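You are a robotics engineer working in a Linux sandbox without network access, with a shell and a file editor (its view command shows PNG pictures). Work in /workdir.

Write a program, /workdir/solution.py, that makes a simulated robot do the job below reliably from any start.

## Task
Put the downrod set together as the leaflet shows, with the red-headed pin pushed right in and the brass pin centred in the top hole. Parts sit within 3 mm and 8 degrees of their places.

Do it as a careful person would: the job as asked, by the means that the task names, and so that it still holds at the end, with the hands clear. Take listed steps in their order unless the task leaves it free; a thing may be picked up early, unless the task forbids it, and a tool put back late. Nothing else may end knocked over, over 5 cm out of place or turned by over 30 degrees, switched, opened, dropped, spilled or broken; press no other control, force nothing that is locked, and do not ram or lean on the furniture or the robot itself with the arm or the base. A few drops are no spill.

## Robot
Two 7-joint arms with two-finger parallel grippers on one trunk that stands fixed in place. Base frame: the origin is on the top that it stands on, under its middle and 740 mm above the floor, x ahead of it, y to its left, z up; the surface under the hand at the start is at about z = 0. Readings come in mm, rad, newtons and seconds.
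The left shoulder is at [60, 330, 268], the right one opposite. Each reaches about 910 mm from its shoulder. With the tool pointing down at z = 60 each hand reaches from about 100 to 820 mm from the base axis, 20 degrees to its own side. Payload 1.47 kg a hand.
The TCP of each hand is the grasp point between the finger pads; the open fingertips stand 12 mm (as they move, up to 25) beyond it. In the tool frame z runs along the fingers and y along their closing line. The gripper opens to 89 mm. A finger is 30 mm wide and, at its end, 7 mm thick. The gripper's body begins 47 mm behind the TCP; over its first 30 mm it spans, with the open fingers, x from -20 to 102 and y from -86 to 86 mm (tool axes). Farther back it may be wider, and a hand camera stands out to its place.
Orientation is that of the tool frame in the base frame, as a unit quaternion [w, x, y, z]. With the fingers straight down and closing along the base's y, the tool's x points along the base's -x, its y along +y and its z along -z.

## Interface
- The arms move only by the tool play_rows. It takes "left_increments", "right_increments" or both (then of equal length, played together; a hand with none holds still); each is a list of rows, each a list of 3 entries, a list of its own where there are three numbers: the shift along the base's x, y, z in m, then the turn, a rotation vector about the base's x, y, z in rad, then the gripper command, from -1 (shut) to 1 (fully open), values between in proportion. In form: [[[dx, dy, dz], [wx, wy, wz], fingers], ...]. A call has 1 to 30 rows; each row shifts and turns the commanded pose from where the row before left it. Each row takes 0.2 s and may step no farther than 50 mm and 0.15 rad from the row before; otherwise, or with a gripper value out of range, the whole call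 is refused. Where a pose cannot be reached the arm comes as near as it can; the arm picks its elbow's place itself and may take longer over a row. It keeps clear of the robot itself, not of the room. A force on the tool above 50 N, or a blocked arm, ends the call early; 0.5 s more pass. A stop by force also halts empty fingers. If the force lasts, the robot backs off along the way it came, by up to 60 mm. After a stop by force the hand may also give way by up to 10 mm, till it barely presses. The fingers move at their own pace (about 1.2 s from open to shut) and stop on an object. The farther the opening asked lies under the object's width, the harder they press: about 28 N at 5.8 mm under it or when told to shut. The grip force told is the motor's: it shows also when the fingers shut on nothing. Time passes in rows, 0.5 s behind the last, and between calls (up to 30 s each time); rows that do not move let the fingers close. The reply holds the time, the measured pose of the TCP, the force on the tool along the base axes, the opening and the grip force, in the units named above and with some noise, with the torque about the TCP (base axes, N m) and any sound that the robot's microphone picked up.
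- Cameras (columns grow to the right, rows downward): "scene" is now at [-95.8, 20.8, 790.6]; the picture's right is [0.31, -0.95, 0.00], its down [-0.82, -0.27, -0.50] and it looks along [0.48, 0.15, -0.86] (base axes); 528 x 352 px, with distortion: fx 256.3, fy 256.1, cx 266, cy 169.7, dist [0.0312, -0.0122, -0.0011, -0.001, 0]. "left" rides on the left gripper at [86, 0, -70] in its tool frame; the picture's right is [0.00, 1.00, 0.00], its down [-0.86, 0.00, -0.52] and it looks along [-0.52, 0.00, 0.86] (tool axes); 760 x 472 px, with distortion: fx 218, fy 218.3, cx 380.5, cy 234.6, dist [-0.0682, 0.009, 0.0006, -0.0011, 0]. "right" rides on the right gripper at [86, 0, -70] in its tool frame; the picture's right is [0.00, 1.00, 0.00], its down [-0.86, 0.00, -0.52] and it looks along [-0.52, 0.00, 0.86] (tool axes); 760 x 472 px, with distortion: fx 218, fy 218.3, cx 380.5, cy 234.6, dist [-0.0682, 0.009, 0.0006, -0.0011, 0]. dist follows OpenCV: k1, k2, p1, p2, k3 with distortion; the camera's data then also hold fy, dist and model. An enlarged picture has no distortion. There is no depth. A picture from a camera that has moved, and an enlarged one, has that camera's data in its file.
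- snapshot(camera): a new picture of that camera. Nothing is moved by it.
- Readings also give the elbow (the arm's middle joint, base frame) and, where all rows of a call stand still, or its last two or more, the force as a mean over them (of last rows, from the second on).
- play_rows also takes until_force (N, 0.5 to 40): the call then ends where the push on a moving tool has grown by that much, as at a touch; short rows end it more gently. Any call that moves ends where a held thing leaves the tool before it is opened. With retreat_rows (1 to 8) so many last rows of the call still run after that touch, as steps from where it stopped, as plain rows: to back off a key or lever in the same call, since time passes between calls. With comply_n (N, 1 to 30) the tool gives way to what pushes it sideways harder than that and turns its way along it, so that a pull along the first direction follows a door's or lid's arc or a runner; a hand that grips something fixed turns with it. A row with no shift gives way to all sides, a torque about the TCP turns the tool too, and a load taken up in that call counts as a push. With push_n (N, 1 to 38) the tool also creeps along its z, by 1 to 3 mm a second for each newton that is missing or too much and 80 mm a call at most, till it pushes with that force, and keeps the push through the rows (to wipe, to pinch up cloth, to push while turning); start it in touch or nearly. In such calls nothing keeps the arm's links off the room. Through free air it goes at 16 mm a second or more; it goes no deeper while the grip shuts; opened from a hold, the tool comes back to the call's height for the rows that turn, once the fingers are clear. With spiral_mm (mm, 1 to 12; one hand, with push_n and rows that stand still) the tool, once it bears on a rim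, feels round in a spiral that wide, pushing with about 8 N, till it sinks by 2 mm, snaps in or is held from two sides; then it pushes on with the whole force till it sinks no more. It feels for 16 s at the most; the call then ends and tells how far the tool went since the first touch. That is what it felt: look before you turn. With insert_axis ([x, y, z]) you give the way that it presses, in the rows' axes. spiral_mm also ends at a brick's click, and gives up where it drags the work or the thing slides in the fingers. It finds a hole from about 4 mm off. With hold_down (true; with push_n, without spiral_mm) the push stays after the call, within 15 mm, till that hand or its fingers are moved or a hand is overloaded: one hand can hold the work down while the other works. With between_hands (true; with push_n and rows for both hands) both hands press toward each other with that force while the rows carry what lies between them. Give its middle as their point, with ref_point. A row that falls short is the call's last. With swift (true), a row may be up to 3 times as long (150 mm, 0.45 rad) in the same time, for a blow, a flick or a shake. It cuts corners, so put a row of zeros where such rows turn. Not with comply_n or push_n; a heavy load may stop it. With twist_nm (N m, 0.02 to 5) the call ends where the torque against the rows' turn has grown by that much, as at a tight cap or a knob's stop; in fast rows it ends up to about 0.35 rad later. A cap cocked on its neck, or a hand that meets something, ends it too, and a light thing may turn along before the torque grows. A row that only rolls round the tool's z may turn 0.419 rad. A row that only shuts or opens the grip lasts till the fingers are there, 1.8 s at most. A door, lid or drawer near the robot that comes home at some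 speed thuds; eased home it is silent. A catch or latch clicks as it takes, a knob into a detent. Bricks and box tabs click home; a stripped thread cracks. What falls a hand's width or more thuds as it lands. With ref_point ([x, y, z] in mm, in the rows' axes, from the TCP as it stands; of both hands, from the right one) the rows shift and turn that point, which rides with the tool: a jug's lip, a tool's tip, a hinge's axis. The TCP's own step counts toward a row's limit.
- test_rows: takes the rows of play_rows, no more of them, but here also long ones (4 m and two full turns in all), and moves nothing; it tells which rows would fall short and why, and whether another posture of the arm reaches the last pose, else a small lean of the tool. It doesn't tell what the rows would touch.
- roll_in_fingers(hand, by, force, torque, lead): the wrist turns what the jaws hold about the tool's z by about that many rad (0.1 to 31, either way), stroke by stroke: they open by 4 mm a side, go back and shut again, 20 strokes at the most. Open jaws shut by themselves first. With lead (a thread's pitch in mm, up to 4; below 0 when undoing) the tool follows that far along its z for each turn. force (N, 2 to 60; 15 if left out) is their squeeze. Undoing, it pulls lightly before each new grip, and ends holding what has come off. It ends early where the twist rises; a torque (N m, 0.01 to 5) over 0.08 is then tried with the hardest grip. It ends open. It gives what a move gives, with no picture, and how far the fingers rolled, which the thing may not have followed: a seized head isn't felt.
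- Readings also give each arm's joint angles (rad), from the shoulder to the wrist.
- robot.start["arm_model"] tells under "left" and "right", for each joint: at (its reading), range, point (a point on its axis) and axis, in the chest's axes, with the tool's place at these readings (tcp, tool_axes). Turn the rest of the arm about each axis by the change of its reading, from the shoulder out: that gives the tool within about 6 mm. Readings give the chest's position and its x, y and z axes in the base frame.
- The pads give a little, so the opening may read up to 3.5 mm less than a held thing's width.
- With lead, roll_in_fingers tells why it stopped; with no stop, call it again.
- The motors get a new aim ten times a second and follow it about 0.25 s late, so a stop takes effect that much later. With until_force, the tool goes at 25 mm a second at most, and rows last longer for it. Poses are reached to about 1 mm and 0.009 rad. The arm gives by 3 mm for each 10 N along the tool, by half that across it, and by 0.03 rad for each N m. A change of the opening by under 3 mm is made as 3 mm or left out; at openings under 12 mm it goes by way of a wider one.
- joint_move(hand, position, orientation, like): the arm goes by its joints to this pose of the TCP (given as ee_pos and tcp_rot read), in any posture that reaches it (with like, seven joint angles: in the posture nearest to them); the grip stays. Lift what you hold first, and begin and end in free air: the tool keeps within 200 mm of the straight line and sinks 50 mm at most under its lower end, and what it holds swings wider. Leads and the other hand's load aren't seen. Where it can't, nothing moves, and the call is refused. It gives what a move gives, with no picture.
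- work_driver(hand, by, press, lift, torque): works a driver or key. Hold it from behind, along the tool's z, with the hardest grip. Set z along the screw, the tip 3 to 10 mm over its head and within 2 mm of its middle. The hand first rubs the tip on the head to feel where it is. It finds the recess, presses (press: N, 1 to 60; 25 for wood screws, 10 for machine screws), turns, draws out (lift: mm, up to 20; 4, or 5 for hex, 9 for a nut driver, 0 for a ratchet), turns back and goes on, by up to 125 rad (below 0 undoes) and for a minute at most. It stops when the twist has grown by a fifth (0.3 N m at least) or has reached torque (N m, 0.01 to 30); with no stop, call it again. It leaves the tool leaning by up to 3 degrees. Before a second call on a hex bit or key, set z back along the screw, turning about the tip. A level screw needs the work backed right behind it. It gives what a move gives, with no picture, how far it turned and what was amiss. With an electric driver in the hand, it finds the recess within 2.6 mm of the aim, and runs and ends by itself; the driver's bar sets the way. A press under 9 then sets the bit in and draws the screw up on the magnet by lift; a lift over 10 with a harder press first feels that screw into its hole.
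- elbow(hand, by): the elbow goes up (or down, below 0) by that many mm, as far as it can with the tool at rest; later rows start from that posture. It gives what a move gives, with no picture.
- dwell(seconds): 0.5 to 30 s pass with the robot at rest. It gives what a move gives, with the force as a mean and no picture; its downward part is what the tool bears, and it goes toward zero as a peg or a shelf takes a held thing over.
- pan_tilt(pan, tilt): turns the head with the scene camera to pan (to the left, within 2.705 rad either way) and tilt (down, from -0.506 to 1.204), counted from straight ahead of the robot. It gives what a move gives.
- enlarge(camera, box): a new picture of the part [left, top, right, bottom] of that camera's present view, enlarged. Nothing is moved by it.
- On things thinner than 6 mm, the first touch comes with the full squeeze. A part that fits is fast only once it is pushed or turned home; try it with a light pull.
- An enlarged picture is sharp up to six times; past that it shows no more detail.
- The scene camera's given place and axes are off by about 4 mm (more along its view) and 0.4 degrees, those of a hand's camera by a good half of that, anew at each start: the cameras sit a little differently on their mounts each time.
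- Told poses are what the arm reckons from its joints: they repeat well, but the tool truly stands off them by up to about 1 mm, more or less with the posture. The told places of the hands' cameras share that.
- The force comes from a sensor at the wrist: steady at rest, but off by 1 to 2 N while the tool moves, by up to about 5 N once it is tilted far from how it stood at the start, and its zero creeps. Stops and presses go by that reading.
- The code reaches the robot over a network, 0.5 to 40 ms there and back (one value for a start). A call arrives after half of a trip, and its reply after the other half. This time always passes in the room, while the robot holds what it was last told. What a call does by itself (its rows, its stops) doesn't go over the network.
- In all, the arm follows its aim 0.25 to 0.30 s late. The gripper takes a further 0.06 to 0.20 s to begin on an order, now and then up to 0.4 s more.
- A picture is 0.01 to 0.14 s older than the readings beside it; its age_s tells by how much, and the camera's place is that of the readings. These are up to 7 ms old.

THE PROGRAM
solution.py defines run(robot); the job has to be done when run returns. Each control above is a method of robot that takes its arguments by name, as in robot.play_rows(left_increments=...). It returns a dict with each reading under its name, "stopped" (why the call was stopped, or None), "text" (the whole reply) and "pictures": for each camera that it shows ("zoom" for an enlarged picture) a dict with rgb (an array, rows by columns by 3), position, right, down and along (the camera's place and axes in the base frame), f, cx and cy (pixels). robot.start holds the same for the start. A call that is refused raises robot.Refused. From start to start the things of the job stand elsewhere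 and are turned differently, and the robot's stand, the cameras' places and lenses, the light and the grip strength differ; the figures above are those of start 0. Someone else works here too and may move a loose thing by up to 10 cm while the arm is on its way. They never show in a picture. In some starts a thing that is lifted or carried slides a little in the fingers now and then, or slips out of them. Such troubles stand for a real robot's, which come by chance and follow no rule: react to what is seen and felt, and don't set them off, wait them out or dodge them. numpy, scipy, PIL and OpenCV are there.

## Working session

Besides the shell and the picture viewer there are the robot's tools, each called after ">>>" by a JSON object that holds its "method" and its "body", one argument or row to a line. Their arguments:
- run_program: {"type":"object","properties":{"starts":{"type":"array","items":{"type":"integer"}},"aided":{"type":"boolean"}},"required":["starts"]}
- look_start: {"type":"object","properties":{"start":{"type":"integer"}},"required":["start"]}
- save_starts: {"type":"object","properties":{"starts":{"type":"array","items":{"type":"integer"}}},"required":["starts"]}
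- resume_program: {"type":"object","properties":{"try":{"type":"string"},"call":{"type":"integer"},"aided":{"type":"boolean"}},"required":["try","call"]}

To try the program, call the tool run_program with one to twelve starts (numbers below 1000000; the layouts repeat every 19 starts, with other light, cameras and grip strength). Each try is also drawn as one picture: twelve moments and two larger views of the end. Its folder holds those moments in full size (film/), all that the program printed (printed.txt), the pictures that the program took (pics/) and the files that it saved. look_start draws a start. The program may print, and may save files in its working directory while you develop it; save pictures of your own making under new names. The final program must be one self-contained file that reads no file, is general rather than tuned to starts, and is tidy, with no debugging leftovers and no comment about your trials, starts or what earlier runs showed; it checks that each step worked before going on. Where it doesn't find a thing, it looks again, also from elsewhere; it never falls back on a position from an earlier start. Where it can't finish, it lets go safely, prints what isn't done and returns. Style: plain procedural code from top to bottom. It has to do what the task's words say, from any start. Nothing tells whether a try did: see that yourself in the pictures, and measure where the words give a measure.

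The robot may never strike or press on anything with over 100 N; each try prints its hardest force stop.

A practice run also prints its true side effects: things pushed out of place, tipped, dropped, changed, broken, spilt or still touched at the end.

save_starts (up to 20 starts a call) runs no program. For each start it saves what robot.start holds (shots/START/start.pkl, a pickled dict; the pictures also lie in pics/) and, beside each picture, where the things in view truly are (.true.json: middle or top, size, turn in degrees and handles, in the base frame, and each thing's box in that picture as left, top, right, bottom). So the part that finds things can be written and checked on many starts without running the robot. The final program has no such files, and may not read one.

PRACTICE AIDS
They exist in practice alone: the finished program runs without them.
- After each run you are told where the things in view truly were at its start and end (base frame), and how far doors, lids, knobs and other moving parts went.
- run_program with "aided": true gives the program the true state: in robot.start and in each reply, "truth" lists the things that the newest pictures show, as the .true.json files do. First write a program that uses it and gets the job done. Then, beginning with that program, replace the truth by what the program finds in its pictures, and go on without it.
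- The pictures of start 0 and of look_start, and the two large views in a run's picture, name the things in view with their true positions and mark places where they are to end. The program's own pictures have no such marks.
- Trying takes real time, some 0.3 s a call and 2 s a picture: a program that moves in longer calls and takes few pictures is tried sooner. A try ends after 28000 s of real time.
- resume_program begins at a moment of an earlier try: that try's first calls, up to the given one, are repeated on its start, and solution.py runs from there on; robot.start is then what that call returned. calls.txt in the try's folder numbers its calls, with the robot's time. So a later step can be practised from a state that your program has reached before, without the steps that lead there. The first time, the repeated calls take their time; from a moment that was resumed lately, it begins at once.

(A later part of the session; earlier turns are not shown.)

```bash
cd /workdir && cat src/c_vision.py
```

```text
# ---------------------------------------------------------------- outlines in pictures

def project(view, points):
    q = (points - view["eye"]) @ view["axes"]
    depth = np.maximum(q[..., 2], 1.0)
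    x, y = q[..., 0] / depth, q[..., 1] / depth
    r2 = np.minimum(x * x + y * y, 4.0)
    scale = view["f"] * (1 + view["dist"][0] * r2 + view["dist"][1] * r2 * r2)
    return np.stack([x * scale + view["cx"], y * scale + view["cy"]], -1)


def on_plane(view, pixels, z):
    """Where the rays through these pixels of an enlarged picture meet the level z."""
    ray = np.insert((pixels - [view["cx"], view["cy"]]) / view["f"], 2, 1.0, -1) @ view["axes"].T
    return view["eye"] + ray * (z - view["eye"][2]) / np.minimum(ray[..., 2:], -1e-3)


def in_picture(view, pixels, border=4):
    size = np.array(view["rgb"].shape[1::-1])
    return ((pixels >= border) & (pixels < size - border)).all(-1)


def sample(image, pixels):
    where = np.ascontiguousarray(pixels.reshape(-1, pixels.shape[-2], 2), np.float32)
    return cv2.remap(image, where, None, cv2.INTER_LINEAR).reshape(pixels.shape[:-1] + image.shape[2:])


def gradients(rgb, blur):
    image = cv2.GaussianBlur(np.sqrt(rgb.astype(np.float32) + 12), (0, 0), blur)
    gx, gy = cv2.Sobel(image, -1, 1, 0) * blur / 8, cv2.Sobel(image, -1, 0, 1) * blur / 8
    return np.dstack([(gx * gx).mean(2), (gx * gy).mean(2), (gy * gy).mean(2)])


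def edge_across(gradient, nx, ny):
    across = gradient[..., 0] * nx * nx + 2 * gradient[..., 1] * nx * ny + gradient[..., 2] * ny * ny
    return np.sqrt(np.maximum(3 * across - 2 * (gradient[..., 0] + gradient[..., 2]), 0))


def edges(view, blur, pixels, normals):
    """How strong an edge with the given normal is at each pixel."""
    if blur not in view:
        view[blur] = gradients(view["rgb"], blur)
    return edge_across(sample(view[blur], pixels), normals[..., 0], normals[..., 1])


def soft(strength):
    return strength / (strength + 0.15)


def behind(shape, points, eye, depth):
    """Which points (in the solid's own frame) the solid hides from the eye."""
    ray = points[:, None] + unit(eye - points)[:, None] * np.arange(0.6, depth, 0.6)[:, None]
    return (gap_to(shape, ray) < -0.5).any(1)


def screened(view, points, name):
    """Which points of the named thing are hidden by the fingers, their load or the parts already fitted."""
    hidden = np.zeros(len(points), bool)
    for screen, (origin, axes) in view["screens"].items():
        if screen != name:
            hidden |= behind(SHAPES[screen], (points - origin) @ axes, (view["eye"] - origin) @ axes, 150)
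    tcp, axes = view["tool"]
    ray = (points - tcp) @ axes + ((view["eye"] - points) @ axes) * np.linspace(0, 0.95, 120)[:, None, None]
    back = fingertip(view["gap"]) + 1 - ray[..., 2]
    out = np.abs(ray[..., 1]) - view["gap"] / 2
    return hidden | ((np.abs(ray[..., 0]) < 17) & (back > 0) & (out > -0.6) & (out < 9 + 0.4 * back)).any(0)


def hole_rims(shape, eye):
    """Points and tangents of the drillings that face the eye."""
    points = np.vstack(shape["holes"])
    tangents = np.vstack([unit(np.roll(rim, -1, 0) - np.roll(rim, 1, 0)) for rim in shape["holes"]])
    facing = (unit(points[:, :2]) * unit(eye[:2] - points[:, :2])).sum(1) > 0.4
    facing |= np.hypot(points[:, 0], points[:, 1]) > 20
    return points[facing], tangents[facing]


def outline(shape, eye):
    """Points and tangents of the rims and silhouettes seen from the eye, in the solid's own frame."""
    if "wires" in shape:
        return shape["wires"]
    corners = shape["profile"]
    sides = np.roll(corners, -1, 0) - corners
    normals = unit(sides[:, ::-1] * [1, -1])
    distance, azimuth = np.hypot(eye[0], eye[1]), bearing(eye)
    found = [hole_rims(shape, eye)] if shape["holes"] else []
    for (r, z), side, before, normal in zip(corners, sides, np.roll(normals, 1, 0), normals):
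        if r > 0:
            t = np.linspace(0, 2 * np.pi, int(np.clip(4.2 * r, 24, 90)), endpoint=False)
            a, b = [n[0] * (distance * np.cos(t) - r) + n[1] * (eye[2] - z) > 0 for n in (before, normal)]
            t = azimuth + t[a | b if before @ normal < 0.8 else a != b]
            found.append((r * heading(t) + z * UP, heading(t + np.pi / 2)))
        graze = normal[0] * r - normal[1] * (eye[2] - z)
        if normal[0] > 0 and abs(graze) < normal[0] * distance:
            count = int(np.ceil(np.linalg.norm(side) / 1.5))
            line = [r, z] + side * (np.arange(count)[:, None] + 0.5) / count
            for t in azimuth + np.array([1, -1]) * np.arccos(graze / (normal[0] * distance)):
                plane = np.array([heading(t), UP])
                found.append((line @ plane, np.tile(unit(side) @ plane, (count, 1))))
    points, tangents = [np.vstack(part) for part in zip(*found)]
    seen = ~behind(shape, points, eye, np.hypot(2 * shape["radius"], shape["height"]))
    return points[seen], tangents[seen]


def traced(name, view, pose, points, tangents):
    """The outline points that show in the picture, with their pixels and normals there."""
    placed = pose[0] + points @ pose[1].T
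    pixels = project(view, placed)
    normals = unit(project(view, placed + 0.2 * tangents @ pose[1].T) - pixels)[:, ::-1] * [1, -1]
    shown = in_picture(view, pixels) & ~screened(view, placed, name)
    return points[shown], pixels[shown], normals[shown]


def match(name, view, pose, reach):
    """Slides the outline by up to reach mm to its best place and pairs its points with edges."""
    points, pixels, normals = traced(name, view, pose, *outline(SHAPES[name], (view["eye"] - pose[0]) @ pose[1]))
    if len(points) < 12:
        return dict(points=points, normals=normals, target=pixels, weight=np.zeros(len(points)), score=0.0)
    span = max(2.0, reach * view["f"] / np.linalg.norm(view["eye"] - pose[0] - pose[1] @ points.mean(0)))
    for blur in (4.0, 2.0, 1.0):
        if blur == 1 or span >= 5 * blur:
            shifts = block((-span, span), (-span, span), gap=blur if blur > 1 else 0.7)
            scores = soft(edges(view, blur, pixels + shifts[:, None], normals)).mean(1)
            pixels, span = pixels + shifts[scores.argmax()], min(span, 2.5 * blur)
    steps = np.arange(-3, 3.01, 0.5)
    strength = edges(view, 1.0, pixels + steps[:, None, None] * normals, normals)
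    peak = (strength[1:-1] >= strength[:-2]) & (strength[1:-1] > strength[2:])
    best = (peak * soft(strength[1:-1]) * np.exp(-steps[1:-1, None] ** 2 / 8)).argmax(0)
    low, top, high = [strength[best + k, np.arange(len(best))] for k in range(3)]
    offset = steps[best + 1] + 0.25 * np.clip((high - low) / np.maximum(2 * top - low - high, 1e-6), -1, 1)
    return dict(points=points, normals=normals, target=pixels + offset[:, None] * normals,
                weight=soft(top) * peak[best, np.arange(len(best))], score=scores.max())


def misfit(pairs, view, pose):
    error = project(view, pose[0] + pairs["points"] @ pose[1].T) - pairs["target"]
    return (error * pairs["normals"]).sum(1) * pairs["weight"]


def fit(name, views, pose, spread, reach, frame=LEVEL, pivot=0.0):
    """The pose that best explains the pictures, and its score from 0 to 1.

    spread tells how far the pose may be off along and about the axes of frame; it turns about
    the point of its own z given by pivot."""
    spread = np.array(spread, float)
    x = np.zeros(np.count_nonzero(spread))

    def placed(x):
        change = np.zeros(6)
        change[spread > 0] = x * spread[spread > 0]
        axes = turn(frame @ change[3:]) @ pose[1]
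        return pose[0] + frame @ change[:3] + (pose[1] - axes)[:, 2] * pivot, axes

    def errors(x):
        trial = placed(x)
        return np.hstack([0.5 * misfit(pairs, view, trial) for pairs, view in zip(found, views)] + [x])

    for slide in (reach, reach / 2, min(reach / 4, 0.5), 0):
        found = [match(name, view, placed(x), slide) for view in views]
        x = least_squares(errors, x, loss="soft_l1", f_scale=0.5, max_nfev=10).x
    return placed(x), np.mean([pairs["score"] for pairs in found])


def hole_evidence(name, view, pose):
    """Positive if the picture shows drillings where the part in this pose would have them."""
    eye = (view["eye"] - pose[0]) @ pose[1]
    points, tangents = hole_rims(SHAPES[name], eye)
    seen = ~behind(SHAPES[name], points, eye, 60)
    _, pixels, normals = traced(name, view, pose, points[seen], tangents[seen])
    return (soft(edges(view, 1.0, pixels, normals)) - 0.3).sum() if len(pixels) else 0.0


def spun(name, view, pose):
    """The pose turned about its z so that its drillings lie on those seen, and how plain they are."""
    options = [(pose[0], pose[1] @ turn(UP * angle)) for angle in np.radians(np.arange(0, 180, 2))]
    scores = [hole_evidence(name, view, option) for option in options]
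    return options[np.argmax(scores)], max(scores)


# ---------------------------------------------------------------- finding things on the table

MAP_CORNER, MAP_CELL = np.array([-20.0, -720.0]), 1.5


def leaflet_face(u, v):
    """Points of the leaflet's face, u to the left and v up from the middle of its lower edge."""
    return np.stack([v * np.cos(LEAFLET_SLOPE), u, v * np.sin(LEAFLET_SLOPE)], -1)


def find_leaflet(view):
    """The pose of the middle of the leaflet's lower edge (x into the board), and the likeness."""
    dark = np.array([[".+#".index(c) for c in row] for row in LEAFLET_PRINT], float)
    row, column = (np.indices(dark.shape).reshape(2, -1) + 0.5) / np.array(dark.shape)[:, None]
    face = leaflet_face(LEAFLET_WIDTH * (0.5 - column), LEAFLET_FACE * (1 - row))
    wanted = unit(dark.mean() - dark.ravel())
    grey = view["rgb"].mean(2).astype(np.float32)
    middle, span = np.array([500.0, 0.0, 0.0]), np.array([300.0, 560.0, 1.2])
    for step, blur in ((16.0, 3.0), (4.0, 1.5)):
        image = cv2.GaussianBlur(grey, (0, 0), blur)
        places = middle[:2] + block((-span[0], span[0]), (-span[1], span[1]), gap=step)
        results = []
        for yaw in middle[2] + np.arange(-span[2], span[2] + 1e-6, step / 160):
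            seen = sample(image, project(view, np.insert(places, 2, 0, 1)[:, None] + face @ turn(UP * yaw).T))
            seen -= seen.mean(1, keepdims=True)
            likeness = seen @ wanted / np.hypot(np.linalg.norm(seen, axis=1), 100)
            results.append((likeness.max(), *places[likeness.argmax()], yaw))
        score, *middle = max(results)
        span = np.array([24.0, 24.0, 0.15])
    return (flat(middle), turn(UP * middle[2])), score


def blot(mask, view, points, margin):
    """Clears from a picture's mask what the hull of these points covers."""
    hull = cv2.convexHull(np.clip(project(view, points), -2e4, 2e4).astype(np.int32))
    cv2.fillConvexPoly(mask, hull, 0)
    cv2.polylines(mask, [hull], True, 0, 2 * margin)


def open_table(view):
    """A mask of the picture without the leaflet, the robot's feet and what is far away."""
    height, width = view["rgb"].shape[:2]
    ground = on_plane(view, np.dstack(np.meshgrid(np.arange(width), np.arange(height))), 0)
    mask = ((np.abs(ground[..., 0] - 350) < 370) & (np.abs(ground[..., 1]) < 720)).astype(np.uint8)
    origin, axes = world["leaflet"]
    mask[((ground - origin) @ axes)[..., 0] > LEAFLET_DEPTH] = 0
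    corners = leaflet_face(*block((-LEAFLET_WIDTH / 2, LEAFLET_WIDTH / 2), (0, LEAFLET_FACE), gap=60).T)
    blot(mask, view, origin + np.vstack([corners, corners * [1, 1, 0]]) @ axes.T, 6)
    for foot in (*SHOULDER.values(), np.zeros(3)):
        blot(mask, view, foot + circle(56, 0, 16), 1)
    for name, pose in view["screens"].items():
        blot(mask, view, skin_of(name, pose), 2)
    for side in (1, -1):
        pad = block((-17, 17), (0, 16), (-20, fingertip(view["gap"]) + 1), gap=50) + [0, view["gap"] / 2, 0]
        blot(mask, view, view["tool"][0] + (pad * [1, side, 1]) @ view["tool"][1].T, 2)
    return mask


def colours(view, mask):
    """Masks of the colours of the parts, judged against the bare table."""
    rgb = cv2.GaussianBlur(view["rgb"].astype(np.float32), (0, 0), 0.8) + 4
    pale = (mask > 0) & (rgb.min(2) > 0.65 * rgb.max(2)) & (rgb.mean(2) > 0.6 * np.percentile(rgb, 70))
    table = np.median(rgb[pale], 0) if pale.sum() > 500 else np.median(rgb, (0, 1))
    r, g, b = np.moveaxis(rgb / table, 2, 0)
    light = (r + g + b) / 3
    found = dict(red=(r > 1.6 * g) & (r > 1.6 * b) & (r > 0.5),
                 gold=(g > 1.35 * b) & (r > 1.55 * b) & (r < 1.55 * g) & (r > 0.4),
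                 blue=(b > 1.5 * r) & (b > 1.2 * g))
    plain = ~(found["red"] | found["gold"] | found["blue"])
    found.update(dark=plain & (light < 0.7) & (g < 1.3 * r), pale=plain & (light > 0.6))
    return {name: (where & (mask > 0)).astype(np.uint8) for name, where in found.items()}


def circle_mean(layers, view, radius, z):
    """For each place on the map, the mean of the layers round a level circle over that place.

    The layers show the picture as cast on the table; each point takes the one for its direction."""
    grow = view["eye"][2] / (view["eye"][2] - z)
    offsets = np.round(circle(radius * grow / MAP_CELL, 0, 32)).astype(int)
    total = sum(np.roll(layers[k // 2 % len(layers)], -offset[:2], (0, 1)) for k, offset in enumerate(offsets))
    under = (view["eye"][1::-1] - MAP_CORNER[::-1]) / MAP_CELL
    back = np.column_stack([grow * np.eye(2), (1 - grow) * under])
    return cv2.warpAffine(total / 32, back, total.shape[::-1], flags=cv2.INTER_LINEAR | cv2.WARP_INVERSE_MAP)


def find_standing(view, mask, tints, names):
    """Candidates (score, name, pose) for the parts that stand on the table."""
    cells = MAP_CORNER + MAP_CELL * np.moveaxis(np.indices((500, 960)), 0, -1)
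    pixels = project(view, np.insert(cells, 2, 0, -1))
    gradient = gradients(sample(view["rgb"], pixels), 1.0)
    valid = cv2.erode(sample(mask, pixels), np.ones((5, 5), np.uint8))
    rims = [valid * soft(edge_across(gradient, np.sin(a), np.cos(a))).astype(np.float32)
            for a in (np.arange(8) + 0.25) * np.pi / 8]
    candidates = []
    for name in names:
        sign = SIGNS[name]
        tint = [sample(tints[sign["colour"]], pixels).astype(np.float32)]
        likeness = (np.mean([circle_mean(rims, view, *rim) for rim in sign["rims"]], 0)
                    * np.mean([circle_mean(tint, view, *face) for face in sign["faces"]], 0) ** 2)
        for _ in range(3):
            cell = np.unravel_index(likeness.argmax(), likeness.shape)
            if likeness[cell] < 0.1:
                break
            pose, score = fit(name, [view], (flat(cells[cell]), LEVEL), [3, 3, 0, 0, 0, 0], 2)
            candidates.append((np.sqrt(score * likeness[cell]), name, pose))
            cv2.circle(likeness, (int(cell[1]), int(cell[0])), 20, 0, -1)
    return candidates


def blobs(view, mask, z):
    """The mask's patches as points on the level z, the largest first."""
    count, labels, stats, _ = cv2.connectedComponentsWithStats(cv2.dilate(mask, np.ones((3, 3), np.uint8)))
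    order = [k for k in 1 + np.argsort(-stats[1:, cv2.CC_STAT_AREA]) if stats[k, cv2.CC_STAT_AREA] > 20]
    return [on_plane(view, np.argwhere((labels == k) & (mask > 0))[:, ::-1], z) for k in order[:6]]


def lying(name, point, yaw):
    """The pose of a pin that lies with the middle of its coloured part at this point."""
    direction = unit(heading(yaw) + UP * (0.11 if name == "red" else 0))
    return point - direction * (43 if name == "red" else 21), axes_along(direction)


def find_pin(view, tint, name):
    """Candidates (score, name, pose) for a pin, from the patches of its colour."""
    candidates = []
    for patch in blobs(view, tint, 6.5 if name == "red" else 3.0):
        middle, size, angle = cv2.minAreaRect(patch[:, :2].astype(np.float32))
        if not (8 < max(size) < 32 if name == "red" else 15 < max(size) < 58 and min(size) < 18):
            continue
        point = np.array([*middle, patch[0, 2]])
        yaws = np.arange(0, 360, 10) if name == "red" else angle + 90 * (size[1] > size[0]) + np.arange(-8, 9, 4)
        poses = [lying(name, point, yaw) for yaw in np.radians(yaws)]
        pose = max(poses, key=lambda pose: match(name, view, pose, 3)["score"])
        pose, score = fit(name, [view], pose, [3, 3, 0, 0, 0, 0.1], 3, pivot=SHAPES[name]["height"] / 2)
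        candidates.append((score, name, pose))
    return candidates


def find_rest(view, blue):
    """The pose of the pin rest if all of it shows in the picture."""
    for patch in blobs(view, blue, REST_BLOCKS[0][4]):
        middle, size, angle = cv2.minAreaRect(patch[:, :2].astype(np.float32))
        if 82 < max(size) < 105 and 56 < min(size) < 78:
            yaw = np.radians(angle + 90 * (size[1] > size[0]))
            return max((fit("rest", [view], (flat(middle), turn(UP * (yaw + half))), [3, 3, 0, 0, 0, 0.05], 6)
                        for half in (0, np.pi)), key=lambda result: result[1])[0]
    return None


def any_attitude(name, views, point, yaw, reach):
    """The pose and score of a part that may lie any way round, seen in line with this point."""
    shape, view = SHAPES[name], views[-1]
    slopes = np.radians((-25, -12, 0, 12, 25) if name == "rod" else (-65, -40, -15, 10, 35, 60))
    yaws = yaw + np.radians((-6, 0, 6) if name == "rod" else np.arange(0, 360, 30))
    attitudes = [axes_along(heading(a) + np.tan(slope) * UP) for slope in slopes for a in yaws]
    poses = []
    for axes in attitudes + [LEVEL, turn([np.pi, 0, 0])]:
        middle = axes[:, 2] * shape["height"] / 2
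        z = middle[2] - (shape["skin"] @ axes[2]).min()
        poses.append((view["eye"] + (point - view["eye"]) * (view["eye"][2] - z) / (view["eye"][2] - point[2]) - middle,
                      axes))
    poses.sort(key=lambda pose: -match(name, view, pose, reach)["score"])
    spread = [10, 10, 3 * len(views), 0.2, 0.2, 0.2]
    return max((fit(name, views, pose, spread, reach, pivot=shape["height"] / 2) for pose in poses[:6]),
               key=lambda result: result[1])


def find_fallen(view, mask, tint, name):
    """Candidates (score, name, pose) for a part in any attitude, from the edges that the mask leaves."""
    gradient = gradients(view["rgb"], 1.0)
    busy = mask * (gradient[..., 0] + gradient[..., 2] > 0.04).astype(np.uint8)
    across = max(2 * SHAPES[name]["radius"], SHAPES[name]["height"])
    candidates = []
    for patch in blobs(view, cv2.morphologyEx(busy, cv2.MORPH_CLOSE, np.ones((11, 11), np.uint8)), 15):
        middle, size, angle = cv2.minAreaRect(patch[:, :2].astype(np.float32))
        if 0.55 * across < max(size) < 1.7 * across and min(size) > 0.7 * SHAPES[name]["radius"]:
            yaw = np.radians(angle + 90 * (size[1] > size[0]))
            pose, score = any_attitude(name, [view], np.array([*middle, 15]), yaw, 0.2 * across)
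            coloured = sample(cv2.dilate(tint, np.ones((5, 5), np.uint8)), project(view, skin_of(name, pose))).mean()
            candidates.append((score * min(coloured / 0.7, 1), name, pose))
    return candidates
```

```bash
cd /workdir && cat src/d_robot.py
```

```text
# ---------------------------------------------------------------- the robot and what it knows

SIDE = dict(left=1, right=-1)
SHOULDER = dict(left=np.array([60.0, 330.0, 0.0]), right=np.array([60.0, -330.0, 0.0]))
CAMERA_AT = np.array([85.7, 0.0, -70.4])
CAMERA_AXES = turn([0, -0.5434, 0]) @ turn(UP * np.pi / 2)

now = {}          # the newest readings
aim = {}          # hand -> the pose it was last told
jaws = {}         # hand -> the opening it was last told
cameras = {}      # hand -> its camera's lens and the corrections to its place
held = {}         # hand -> (name, pose in the tool frame) of what it holds
holds = {}        # hand -> the width of its grip, and whether its load can be fitted directly from it
way_out = {}      # hand -> the pose to back off to when its work at close quarters is over
parked = set()    # the hands that are out of the way
parts = {}        # name -> pose of each part that has been found and is not held
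measured = set()  # the parts whose pose comes from a close look
lost = {}         # name -> where a part was last, which may now lie any way round
fitted = []       # the parts that are in their place
world = {}        # where the leaflet, the rod's holder and the pin rest are


def fingertip(gap):
    """How far the fingertips stand beyond the TCP at this opening."""
    return np.interp(gap, [20, 45, 67, 89], [25.3, 23.3, 19.3, 12.0])


def tool_axes(yaw, pitch=0.0, roll=0.0):
    """Fingers down, the camera on the side given by yaw; pitch lowers the camera's side."""
    return turn(UP * yaw) @ turn([0, pitch, 0]) @ turn([roll, 0, 0]) @ np.diag([1.0, -1.0, -1.0])


def yaw_of(axes):
    return bearing(np.cross(UP, axes[:, 1]) + axes[:, 0])


def pose_of(hand):
    w, x, y, z = now[hand + "_tcp_rot"]
    return np.array(now[hand + "_ee_pos"], float), Rotation.from_quat([x, y, z, w]).as_matrix()


def gap_of(hand):
    """The opening that the fingers have or are on their way to."""
    return holds[hand]["width"] if hand in held else jaws[hand]


def other(hand):
    return "left" if hand == "right" else "right"


def forget(name):
    """Notes that a part is not where it was thought to be."""
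    lost[name] = middle_of(name, parts.pop(name))
    measured.discard(name)
    if name in fitted:
        fitted.remove(name)


# ---------------------------------------------------------------- keeping clear

def crust(*spans, gap):
    """Points on the faces of a box."""
    points = block(*spans, gap=gap)
    return points[((points == points.min(0)) | (points == points.max(0))).any(1)]


def hand_points(gap, load=None):
    """Points on the hand, its camera, its wrist and its load, in the tool frame."""
    tip, half = fingertip(gap), gap / 2
    finger = np.vstack([crust((-16, 16), (half, half + 7), (tip - 11, tip), gap=6),
                        crust((-16, 16), (half, half + 13), (tip - 30, tip - 11), gap=9),
                        crust((-15, 15), (half, half + 24), (tip - 50, tip - 30), gap=12),
                        crust((-15, 15), (half, 52 + 0.38 * gap), (-90, tip - 52), gap=14)])
    points = [finger, finger * [1, -1, 1],
              crust((-24, 24), (-54, 54), (-80, -47), gap=12), crust((-33, 33), (-54, 54), (-150, -95), gap=16),
              crust((-58, -30), (-17, 17), (-118, -80), gap=14), crust((72, 110), (-22, 22), (-97, -65), gap=12),
              crust((37, 80), (-18, 18), (-122, -92), gap=15)]
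    points += [circle(50, z, 12) for z in (-160, -200, -240, -280)]
    return np.vstack(points + ([skin_of(*load)] if load else []))


def obstacles_but(*without):
    """What stands on the table, as upright rounded boxes: x, y, yaw, half length and width, rounding, top."""
    rows = [(0, 0, 0, 0, 0, 42, 800)]
    for x, y, _ in SHOULDER.values():
        rows += [(x, y, 0, 0, 0, 66, 16), (x, y, 0, 0, 0, 52, 330)]
    for name, pose in parts.items():
        if name not in without:
            rows += boxes_of(name, pose)
    if "holder" in world:
        rows += [(*world["holder"][:2], 0, 0, 0, 18, 26), (*world["holder"][:2], 0, 0, 0, 38, 5)]
    if "rest" in world:
        origin, axes = world["rest"]
        rows += [(*(origin + axes @ [x, y, 0])[:2], bearing(axes[:, 0]), length, width, 0, top)
                 for x, y, length, width, top in REST_BLOCKS]
    return np.array(rows, float)


def boxes_of(name, pose):
    axis = pose[1][:, 2]
    if abs(axis[2]) < 0.98:
        frame = turn(UP * bearing(axis))
        points = skin_of(name, pose) @ frame
        low, high = points.min(0), points.max(0)
        return [(*(frame @ (low + high) / 2)[:2], bearing(axis), *(high - low)[:2] / 2, 0, high[2])]
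    radius, z = SHAPES[name]["profile"].T
    middle, z = middle_of(name, pose), pose[0][2] + axis[2] * z
    shoulder = z[radius > 0.8 * radius.max()].max()
    neck = radius[z >= min(shoulder + 1, z.max())].max()
    return [(*middle[:2], 0, 0, 0, radius.max(), shoulder), (*middle[:2], 0, 0, 0, neck, z.max())]


def box_gaps(points, obstacles):
    x, y, yaw, length, width, rounding, top = obstacles.T
    dx, dy = points[:, :1] - x, points[:, 1:2] - y
    u = np.abs(dx * np.cos(yaw) + dy * np.sin(yaw)) - length
    v = np.abs(dy * np.cos(yaw) - dx * np.sin(yaw)) - width
    out = np.hypot(np.maximum(u, 0), np.maximum(v, 0)) + np.minimum(np.maximum(u, v), 0) - rounding
    over = points[:, 2:] - top
    return np.hypot(np.maximum(out, 0), np.maximum(over, 0)) + np.minimum(np.maximum(out, over), 0)


def leaflet_gap(points):
    """How far the points are from the leaflet and from the wall that stands close behind it."""
    deep, along, high = ((points - world["leaflet"][0]) @ world["leaflet"][1]).T
    board = np.maximum.reduce([high * np.cos(LEAFLET_SLOPE) - deep * np.sin(LEAFLET_SLOPE), -deep,
                               np.abs(along) - LEAFLET_WIDTH / 2, high - LEAFLET_FACE * np.sin(LEAFLET_SLOPE)])
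    return np.minimum(board - 12, 0.75 * LEAFLET_DEPTH - deep)


def clearance(poses, points, obstacles):
    """The least room, up to 30 mm, that these points of the tool frame have in any of the poses."""
    least = 30.0
    for origin, axes in poses:
        placed = origin + points @ axes.T
        low, high = placed.min(0), placed.max(0)
        aside = np.maximum(low[:2] - obstacles[:, :2], obstacles[:, :2] - high[:2]).max(1)
        near = obstacles[(aside < obstacles[:, 3:6].sum(1) + 30) & (obstacles[:, 6] > low[2] - 30)]
        least = min(least, leaflet_gap(placed).min(), box_gaps(placed, near).min(initial=30),
                    low[2] if low[2] < -0.5 else 30)
    return least


def room_for(hand, poses, *without):
    """The clearance of the hand as it is now, with its load, from all but the named parts."""
    return clearance(poses, hand_points(gap_of(hand), held.get(hand)), obstacles_but(*without))


def strain(hand, pose):
    """A cost for how awkward a pose is for the arm; infinite where it is hopeless."""
    wrist = pose[0] - 247 * pose[1][:, 2]
    stretch = apart(wrist, SHOULDER[hand])
    twist = abs(wrap(yaw_of(pose[1]) - bearing(pose[0] - SHOULDER[hand])))
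    if twist > 2.6 or not 165 < stretch < 730:
        return np.inf
    return 0.25 * max(240 - stretch, 0) + 0.03 * max(stretch - 450, 0) + 0.8 * twist + 8 * max(twist - 2, 0)


# ---------------------------------------------------------------- moving

STEP = 30.0


def straight(start, goal, step=STEP):
    spin = turn_between(start[1], goal[1])
    count = int(np.ceil(max(np.linalg.norm(goal[0] - start[0]) / step, np.linalg.norm(spin) / 0.13, 1e-3)))
    return [(start[0] + s * (goal[0] - start[0]), turn(s * spin) @ start[1]) for s in np.arange(1, count + 1) / count]


def swing(hand, start, goal):
    """A path round the shoulder that never turns the camera towards it, where the wrist's range ends."""
    ends, leans = [], []
    for origin, axes in (start, goal):
        azimuth = bearing(origin - SHOULDER[hand])
        ends.append([apart(origin, SHOULDER[hand]), azimuth, origin[2], azimuth + wrap(yaw_of(axes) - azimuth)])
        leans.append(turn(-UP * yaw_of(axes)) @ axes)
    change, spin = np.subtract(ends[1], ends[0]), turn_between(*leans)
    length = np.linalg.norm(change[:3] * [1, max(ends[0][0], ends[1][0]), 1])
    count = int(np.ceil(max(length / STEP, np.hypot(change[3], np.linalg.norm(spin)) / 0.13, 1e-3)))
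    path = []
    for s in np.arange(1, count + 1) / count:
        radius, azimuth, z, yaw = ends[0] + s * change
        path.append((SHOULDER[hand] + radius * heading(azimuth) + z * UP, turn(UP * yaw) @ turn(s * spin) @ leans[0]))
    return path


def route(hand, goal):
    """The lowest clear way up, across and down to the goal, or None."""
    start = aim[hand]
    points, obstacles = hand_points(gap_of(hand), held.get(hand)), obstacles_but()
    at_ends = min(18, clearance([start, goal], points, obstacles) - 0.5)
    if np.linalg.norm(goal[0] - start[0]) < 120 and np.linalg.norm(turn_between(start[1], goal[1])) < 0.3:
        if clearance(straight(start, goal, 10), points, obstacles) >= max(at_ends, 1):
            return straight(start, goal)
    lowest = 62 - min((points @ axes[2]).min() for axes in (start[1], goal[1]))
    for across, height in itertools.product((14, at_ends), np.arange(max(lowest, min(start[0][2], goal[0][2])), 420, 25)):
        above = [(flat(origin) + UP * max(height, origin[2]), axes) for origin, axes in (start, goal)]
        away = [shifted(end, unit(flat(end[0] - SHOULDER[hand])) * max(210 - apart(end[0], SHOULDER[hand]), 0))
                for end in above]
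        up, down = straight(start, above[0]), straight(above[1], goal)
        over = straight(above[0], away[0]) + swing(hand, *away) + straight(away[1], above[1])
        between = [((a[0] + b[0]) / 2, a[1]) for a, b in zip(over, over[1:])]
        if (clearance(over + between, points, obstacles) >= across
                and clearance(up + down, points, obstacles) >= min(at_ends, max(at_ends - 4, 1))):
            return up + over + down
    return None


def rows_for(hand, path):
    command = float(np.clip(jaws[hand] / 44.5 - 1, -1, 1))
    return [[((b[0] - a[0]) / 1000).tolist(), turn_between(a[1], b[1]).tolist(), command]
            for a, b in zip([aim[hand]] + path, path)]


def reachable(robot, hand, path):
    picked = [path[k] for k in np.unique(np.linspace(len(path) - 1, 0, min(len(path), 30)).round().astype(int))]
    try:
        reply = robot.test_rows(**{hand + "_increments": rows_for(hand, picked)})
    except robot.Refused:
        return False
    return not reply.get(hand + " hand would fall short")


def play(robot, hand, path, **options):
    """Follows the path and comes to rest. False if a touch that was asked for ended it."""
    parked.discard(hand)
    rows = rows_for(hand, path + path[-1:] * 2)
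    for first in range(0, len(rows), 30):
        now.update(robot.play_rows(**{hand + "_increments": rows[first:first + 30]}, **options))
        stop = now["stopped"] or ""
        if hand in held and ("left the tool" in stop or now[hand + "_grip_width"] < gap_of(hand) - 3):
            aim[hand], jaws[hand] = pose_of(hand), gap_of(hand) + 12
            name, seat = held.pop(hand)
            lost[name] = middle_of(name, compose(aim[hand], seat))
            raise Setback(f"the {TITLES[name]} slipped out of the fingers")
        if stop:
            aim[hand] = pose_of(hand)
            if "as was asked" in stop:
                return False
            raise Setback(stop)
    origin, axes = pose_of(hand)
    off, askew = origin - path[-1][0], turn_between(path[-1][1], axes)
    if np.linalg.norm(off) > 4 or np.linalg.norm(askew) > 0.04:
        aim[hand] = origin, axes
        raise Setback(f"the {hand} arm fell short of its pose")
    aim[hand] = path[-1][0] + 0.3 * off, turn(0.3 * askew) @ path[-1][1]
    return True


def move(robot, hand, goal, step=STEP):
    play(robot, hand, straight(aim[hand], goal, step))


def feel(robot, hand, goal, force=5.0, step=5.0):
    """Moves gently to the goal. False if something was touched on the way."""
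    return play(robot, hand, straight(aim[hand], goal, step), until_force=force)


def grip(robot, hand, gap):
    jaws[hand] = gap
    play(robot, hand, [aim[hand]] * 2)
    return now[hand + "_grip_width"]


def back_off(robot, hand):
    move(robot, hand, way_out.pop(hand), step=15)


def travel(robot, hand, path):
    """Follows a long path and raises the elbow again, which drifts down on the way."""
    play(robot, hand, path)
    if abs(np.sin(now[hand + "_joint angles"][2])) > 0.35:
        now.update(robot.elbow(hand=hand, by=300))


def go(robot, hand, goal, then=()):
    """Travels to the goal if the way is clear and the poses after it can be reached as well."""
    if strain(hand, goal) == np.inf or room_for(hand, [goal]) < 2:
        return False
    park(robot, other(hand))
    path = route(hand, goal)
    if not path or not reachable(robot, hand, path + list(then)):
        return False
    travel(robot, hand, path)
    return True


def unwind(robot, hand):
    """Brings an empty arm whose shoulder has turned over back to its plain posture."""
    if np.cos(now[hand + "_joint angles"][2]) > 0 or hand in held:
        return
    for azimuth in SIDE[hand] * np.array([-0.85, -0.3, 0.4]):
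        goal = SHOULDER[hand] + 440 * heading(azimuth) + 380 * UP, tool_axes(azimuth)
        path = room_for(hand, [goal]) >= 30 and route(hand, goal)
        if path and reachable(robot, hand, path):
            travel(robot, hand, path)
            q = now[hand + "_joint angles"]
            like = [float(-SIDE[hand] * azimuth), float(q[1] * np.cos(q[2])), 0.0, q[3], 0.0, q[5], q[6]]
            now.update(robot.joint_move(hand=hand, position=now[hand + "_ee_pos"], orientation=now[hand + "_tcp_rot"],
                                        like=like))
            aim[hand] = pose_of(hand)
            return


def park(robot, hand):
    """Takes the hand as far to its own side as the wall allows."""
    if hand in parked:
        return
    if hand not in held:
        jaws[hand] = 20.0
    unwind(robot, hand)
    for azimuth, radius in ((35, 380), (55, 300), (35, 280), (15, 250), (0, 220), (-15, 215), (-30, 215), (-45, 215)):
        azimuth = SIDE[hand] * np.radians(azimuth)
        goal = SHOULDER[hand] + radius * heading(azimuth) + 340 * UP, tool_axes(azimuth + SIDE[hand] * 2.0)
        path = room_for(hand, [goal]) > 5 and route(hand, goal)
        if path:
            travel(robot, hand, path)
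            break
    parked.add(hand)


# ---------------------------------------------------------------- looking

def plain_view(picture):
    axes = np.column_stack([picture[key] for key in ("right", "down", "along")])
    return dict(rgb=picture["rgb"], f=picture["f"], cx=picture["cx"], cy=picture["cy"],
                dist=picture.get("dist", (0, 0)), eye=np.array(picture["position"], float),
                axes=Rotation.from_matrix(axes).as_matrix())


def mounted(view, mount):
    """The view with its camera placed on the tool by the mount's corrections."""
    view["eye"], view["axes"] = compose(view["tool"], (CAMERA_AT + mount[:3], turn(mount[3:]) @ CAMERA_AXES))
    return view


def hand_view(hand, picture):
    view, camera = plain_view(picture), cameras[hand]
    axes = turn(camera["tilt"]) @ view["axes"] @ CAMERA_AXES.T
    view.update(tool=(view["eye"] + camera["shift"] - axes @ CAMERA_AT, axes), gap=now[hand + "_grip_width"],
                screens={name: parts[name] for name in fitted})
    if hand in held:
        view["screens"][held[hand][0]] = compose(view["tool"], held[hand][1])
    return mounted(view, camera["mount"])


def zoom(robot, hand, point, radius):
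    """An enlarged picture of what lies within radius of the point."""
    lens = mounted(dict(cameras[hand]["lens"], tool=pose_of(hand)), cameras[hand]["mount"])
    size = np.array(lens["rgb"].shape[1::-1], float)
    middle = project(lens, point)
    extent = np.abs(project(lens, point + circle(radius, 0, 8) @ lens["axes"].T) - middle).max(0)
    half = size * np.clip((extent / size).max(), 1 / 12, 0.499)
    middle = np.clip(middle, half, size - half)
    return robot.enlarge(camera=hand, box=[*(middle - half).tolist(), *(middle + half).tolist()])["pictures"]["zoom"]


def look(robot, hand, point, radius):
    return hand_view(hand, zoom(robot, hand, point, radius))


def calibrate(robot, hand):
    """Finds how the hand's camera sits on the tool, from views of the coupling on all sides that it can reach."""
    spot, camera = parts["coupling"][0], cameras[hand]
    pictures, tools = [], []
    for side, height in ((1, 260), (1, 80), (0, 150), (-1, 80), (-1, 260)):
        options = [(flat(spot) + UP * (height + more), tool_axes(bearing(spot - SHOULDER[hand]) + side * twist))
                   for twist in (1.5, 1.1, 0.7) for more in (0, 40, 90)]
        if any(go(robot, hand, pose) for pose in options[:9 if side else 3]):
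            pictures.append(zoom(robot, hand, spot + 18 * UP, 52))
            tools.append(pose_of(hand))
    if len(pictures) < 4:
        return
    camera["tilt"] += np.mean([turn_between(hand_view(hand, p)["tool"][1], t[1]) for p, t in zip(pictures, tools)], 0)
    camera["shift"] += np.mean([t[0] - hand_view(hand, p)["tool"][0] for p, t in zip(pictures, tools)], 0)
    views = [hand_view(hand, picture) for picture in pictures]
    spread = np.array([3, 3, 3, 0.008, 0.008, 0.008, 8, 8, 0.5, 0.1])
    start = np.array([0, 0, 0, 0, 0, 0, spot[0], spot[1], 0, bearing(parts["coupling"][1][:, 0])])
    x = np.concatenate([camera["mount"], start[6:]])

    def coupling(x):
        return x[6:9], turn(UP * x[9])

    def errors(x):
        return np.hstack([0.2 * misfit(pairs, mounted(view, x[:6]), coupling(x)) for pairs, view in zip(found, views)]
                         + [(x - start) / spread])

    for reach in (14, 4, 1, 0):
        found = [match("coupling", mounted(view, x[:6]), coupling(x), reach) for view in views]
        x = least_squares(errors, x, loss="soft_l1", x_scale=spread, max_nfev=20).x
    scores = [match("coupling", mounted(view, x[:6]), coupling(x), 0)["score"] for view in views]
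    if min(scores) < 0.3:
        forget("coupling")
        raise Setback("the coupling was not where it was expected")
    camera.update(mount=x[:6], known=True)
    options = [(x[6:9], turn(UP * (x[9] + k * np.pi / 2))) for k in (0, 1)]
    parts["coupling"] = max(options, key=lambda pose: sum(hole_evidence("coupling", view, pose) for view in views))
```

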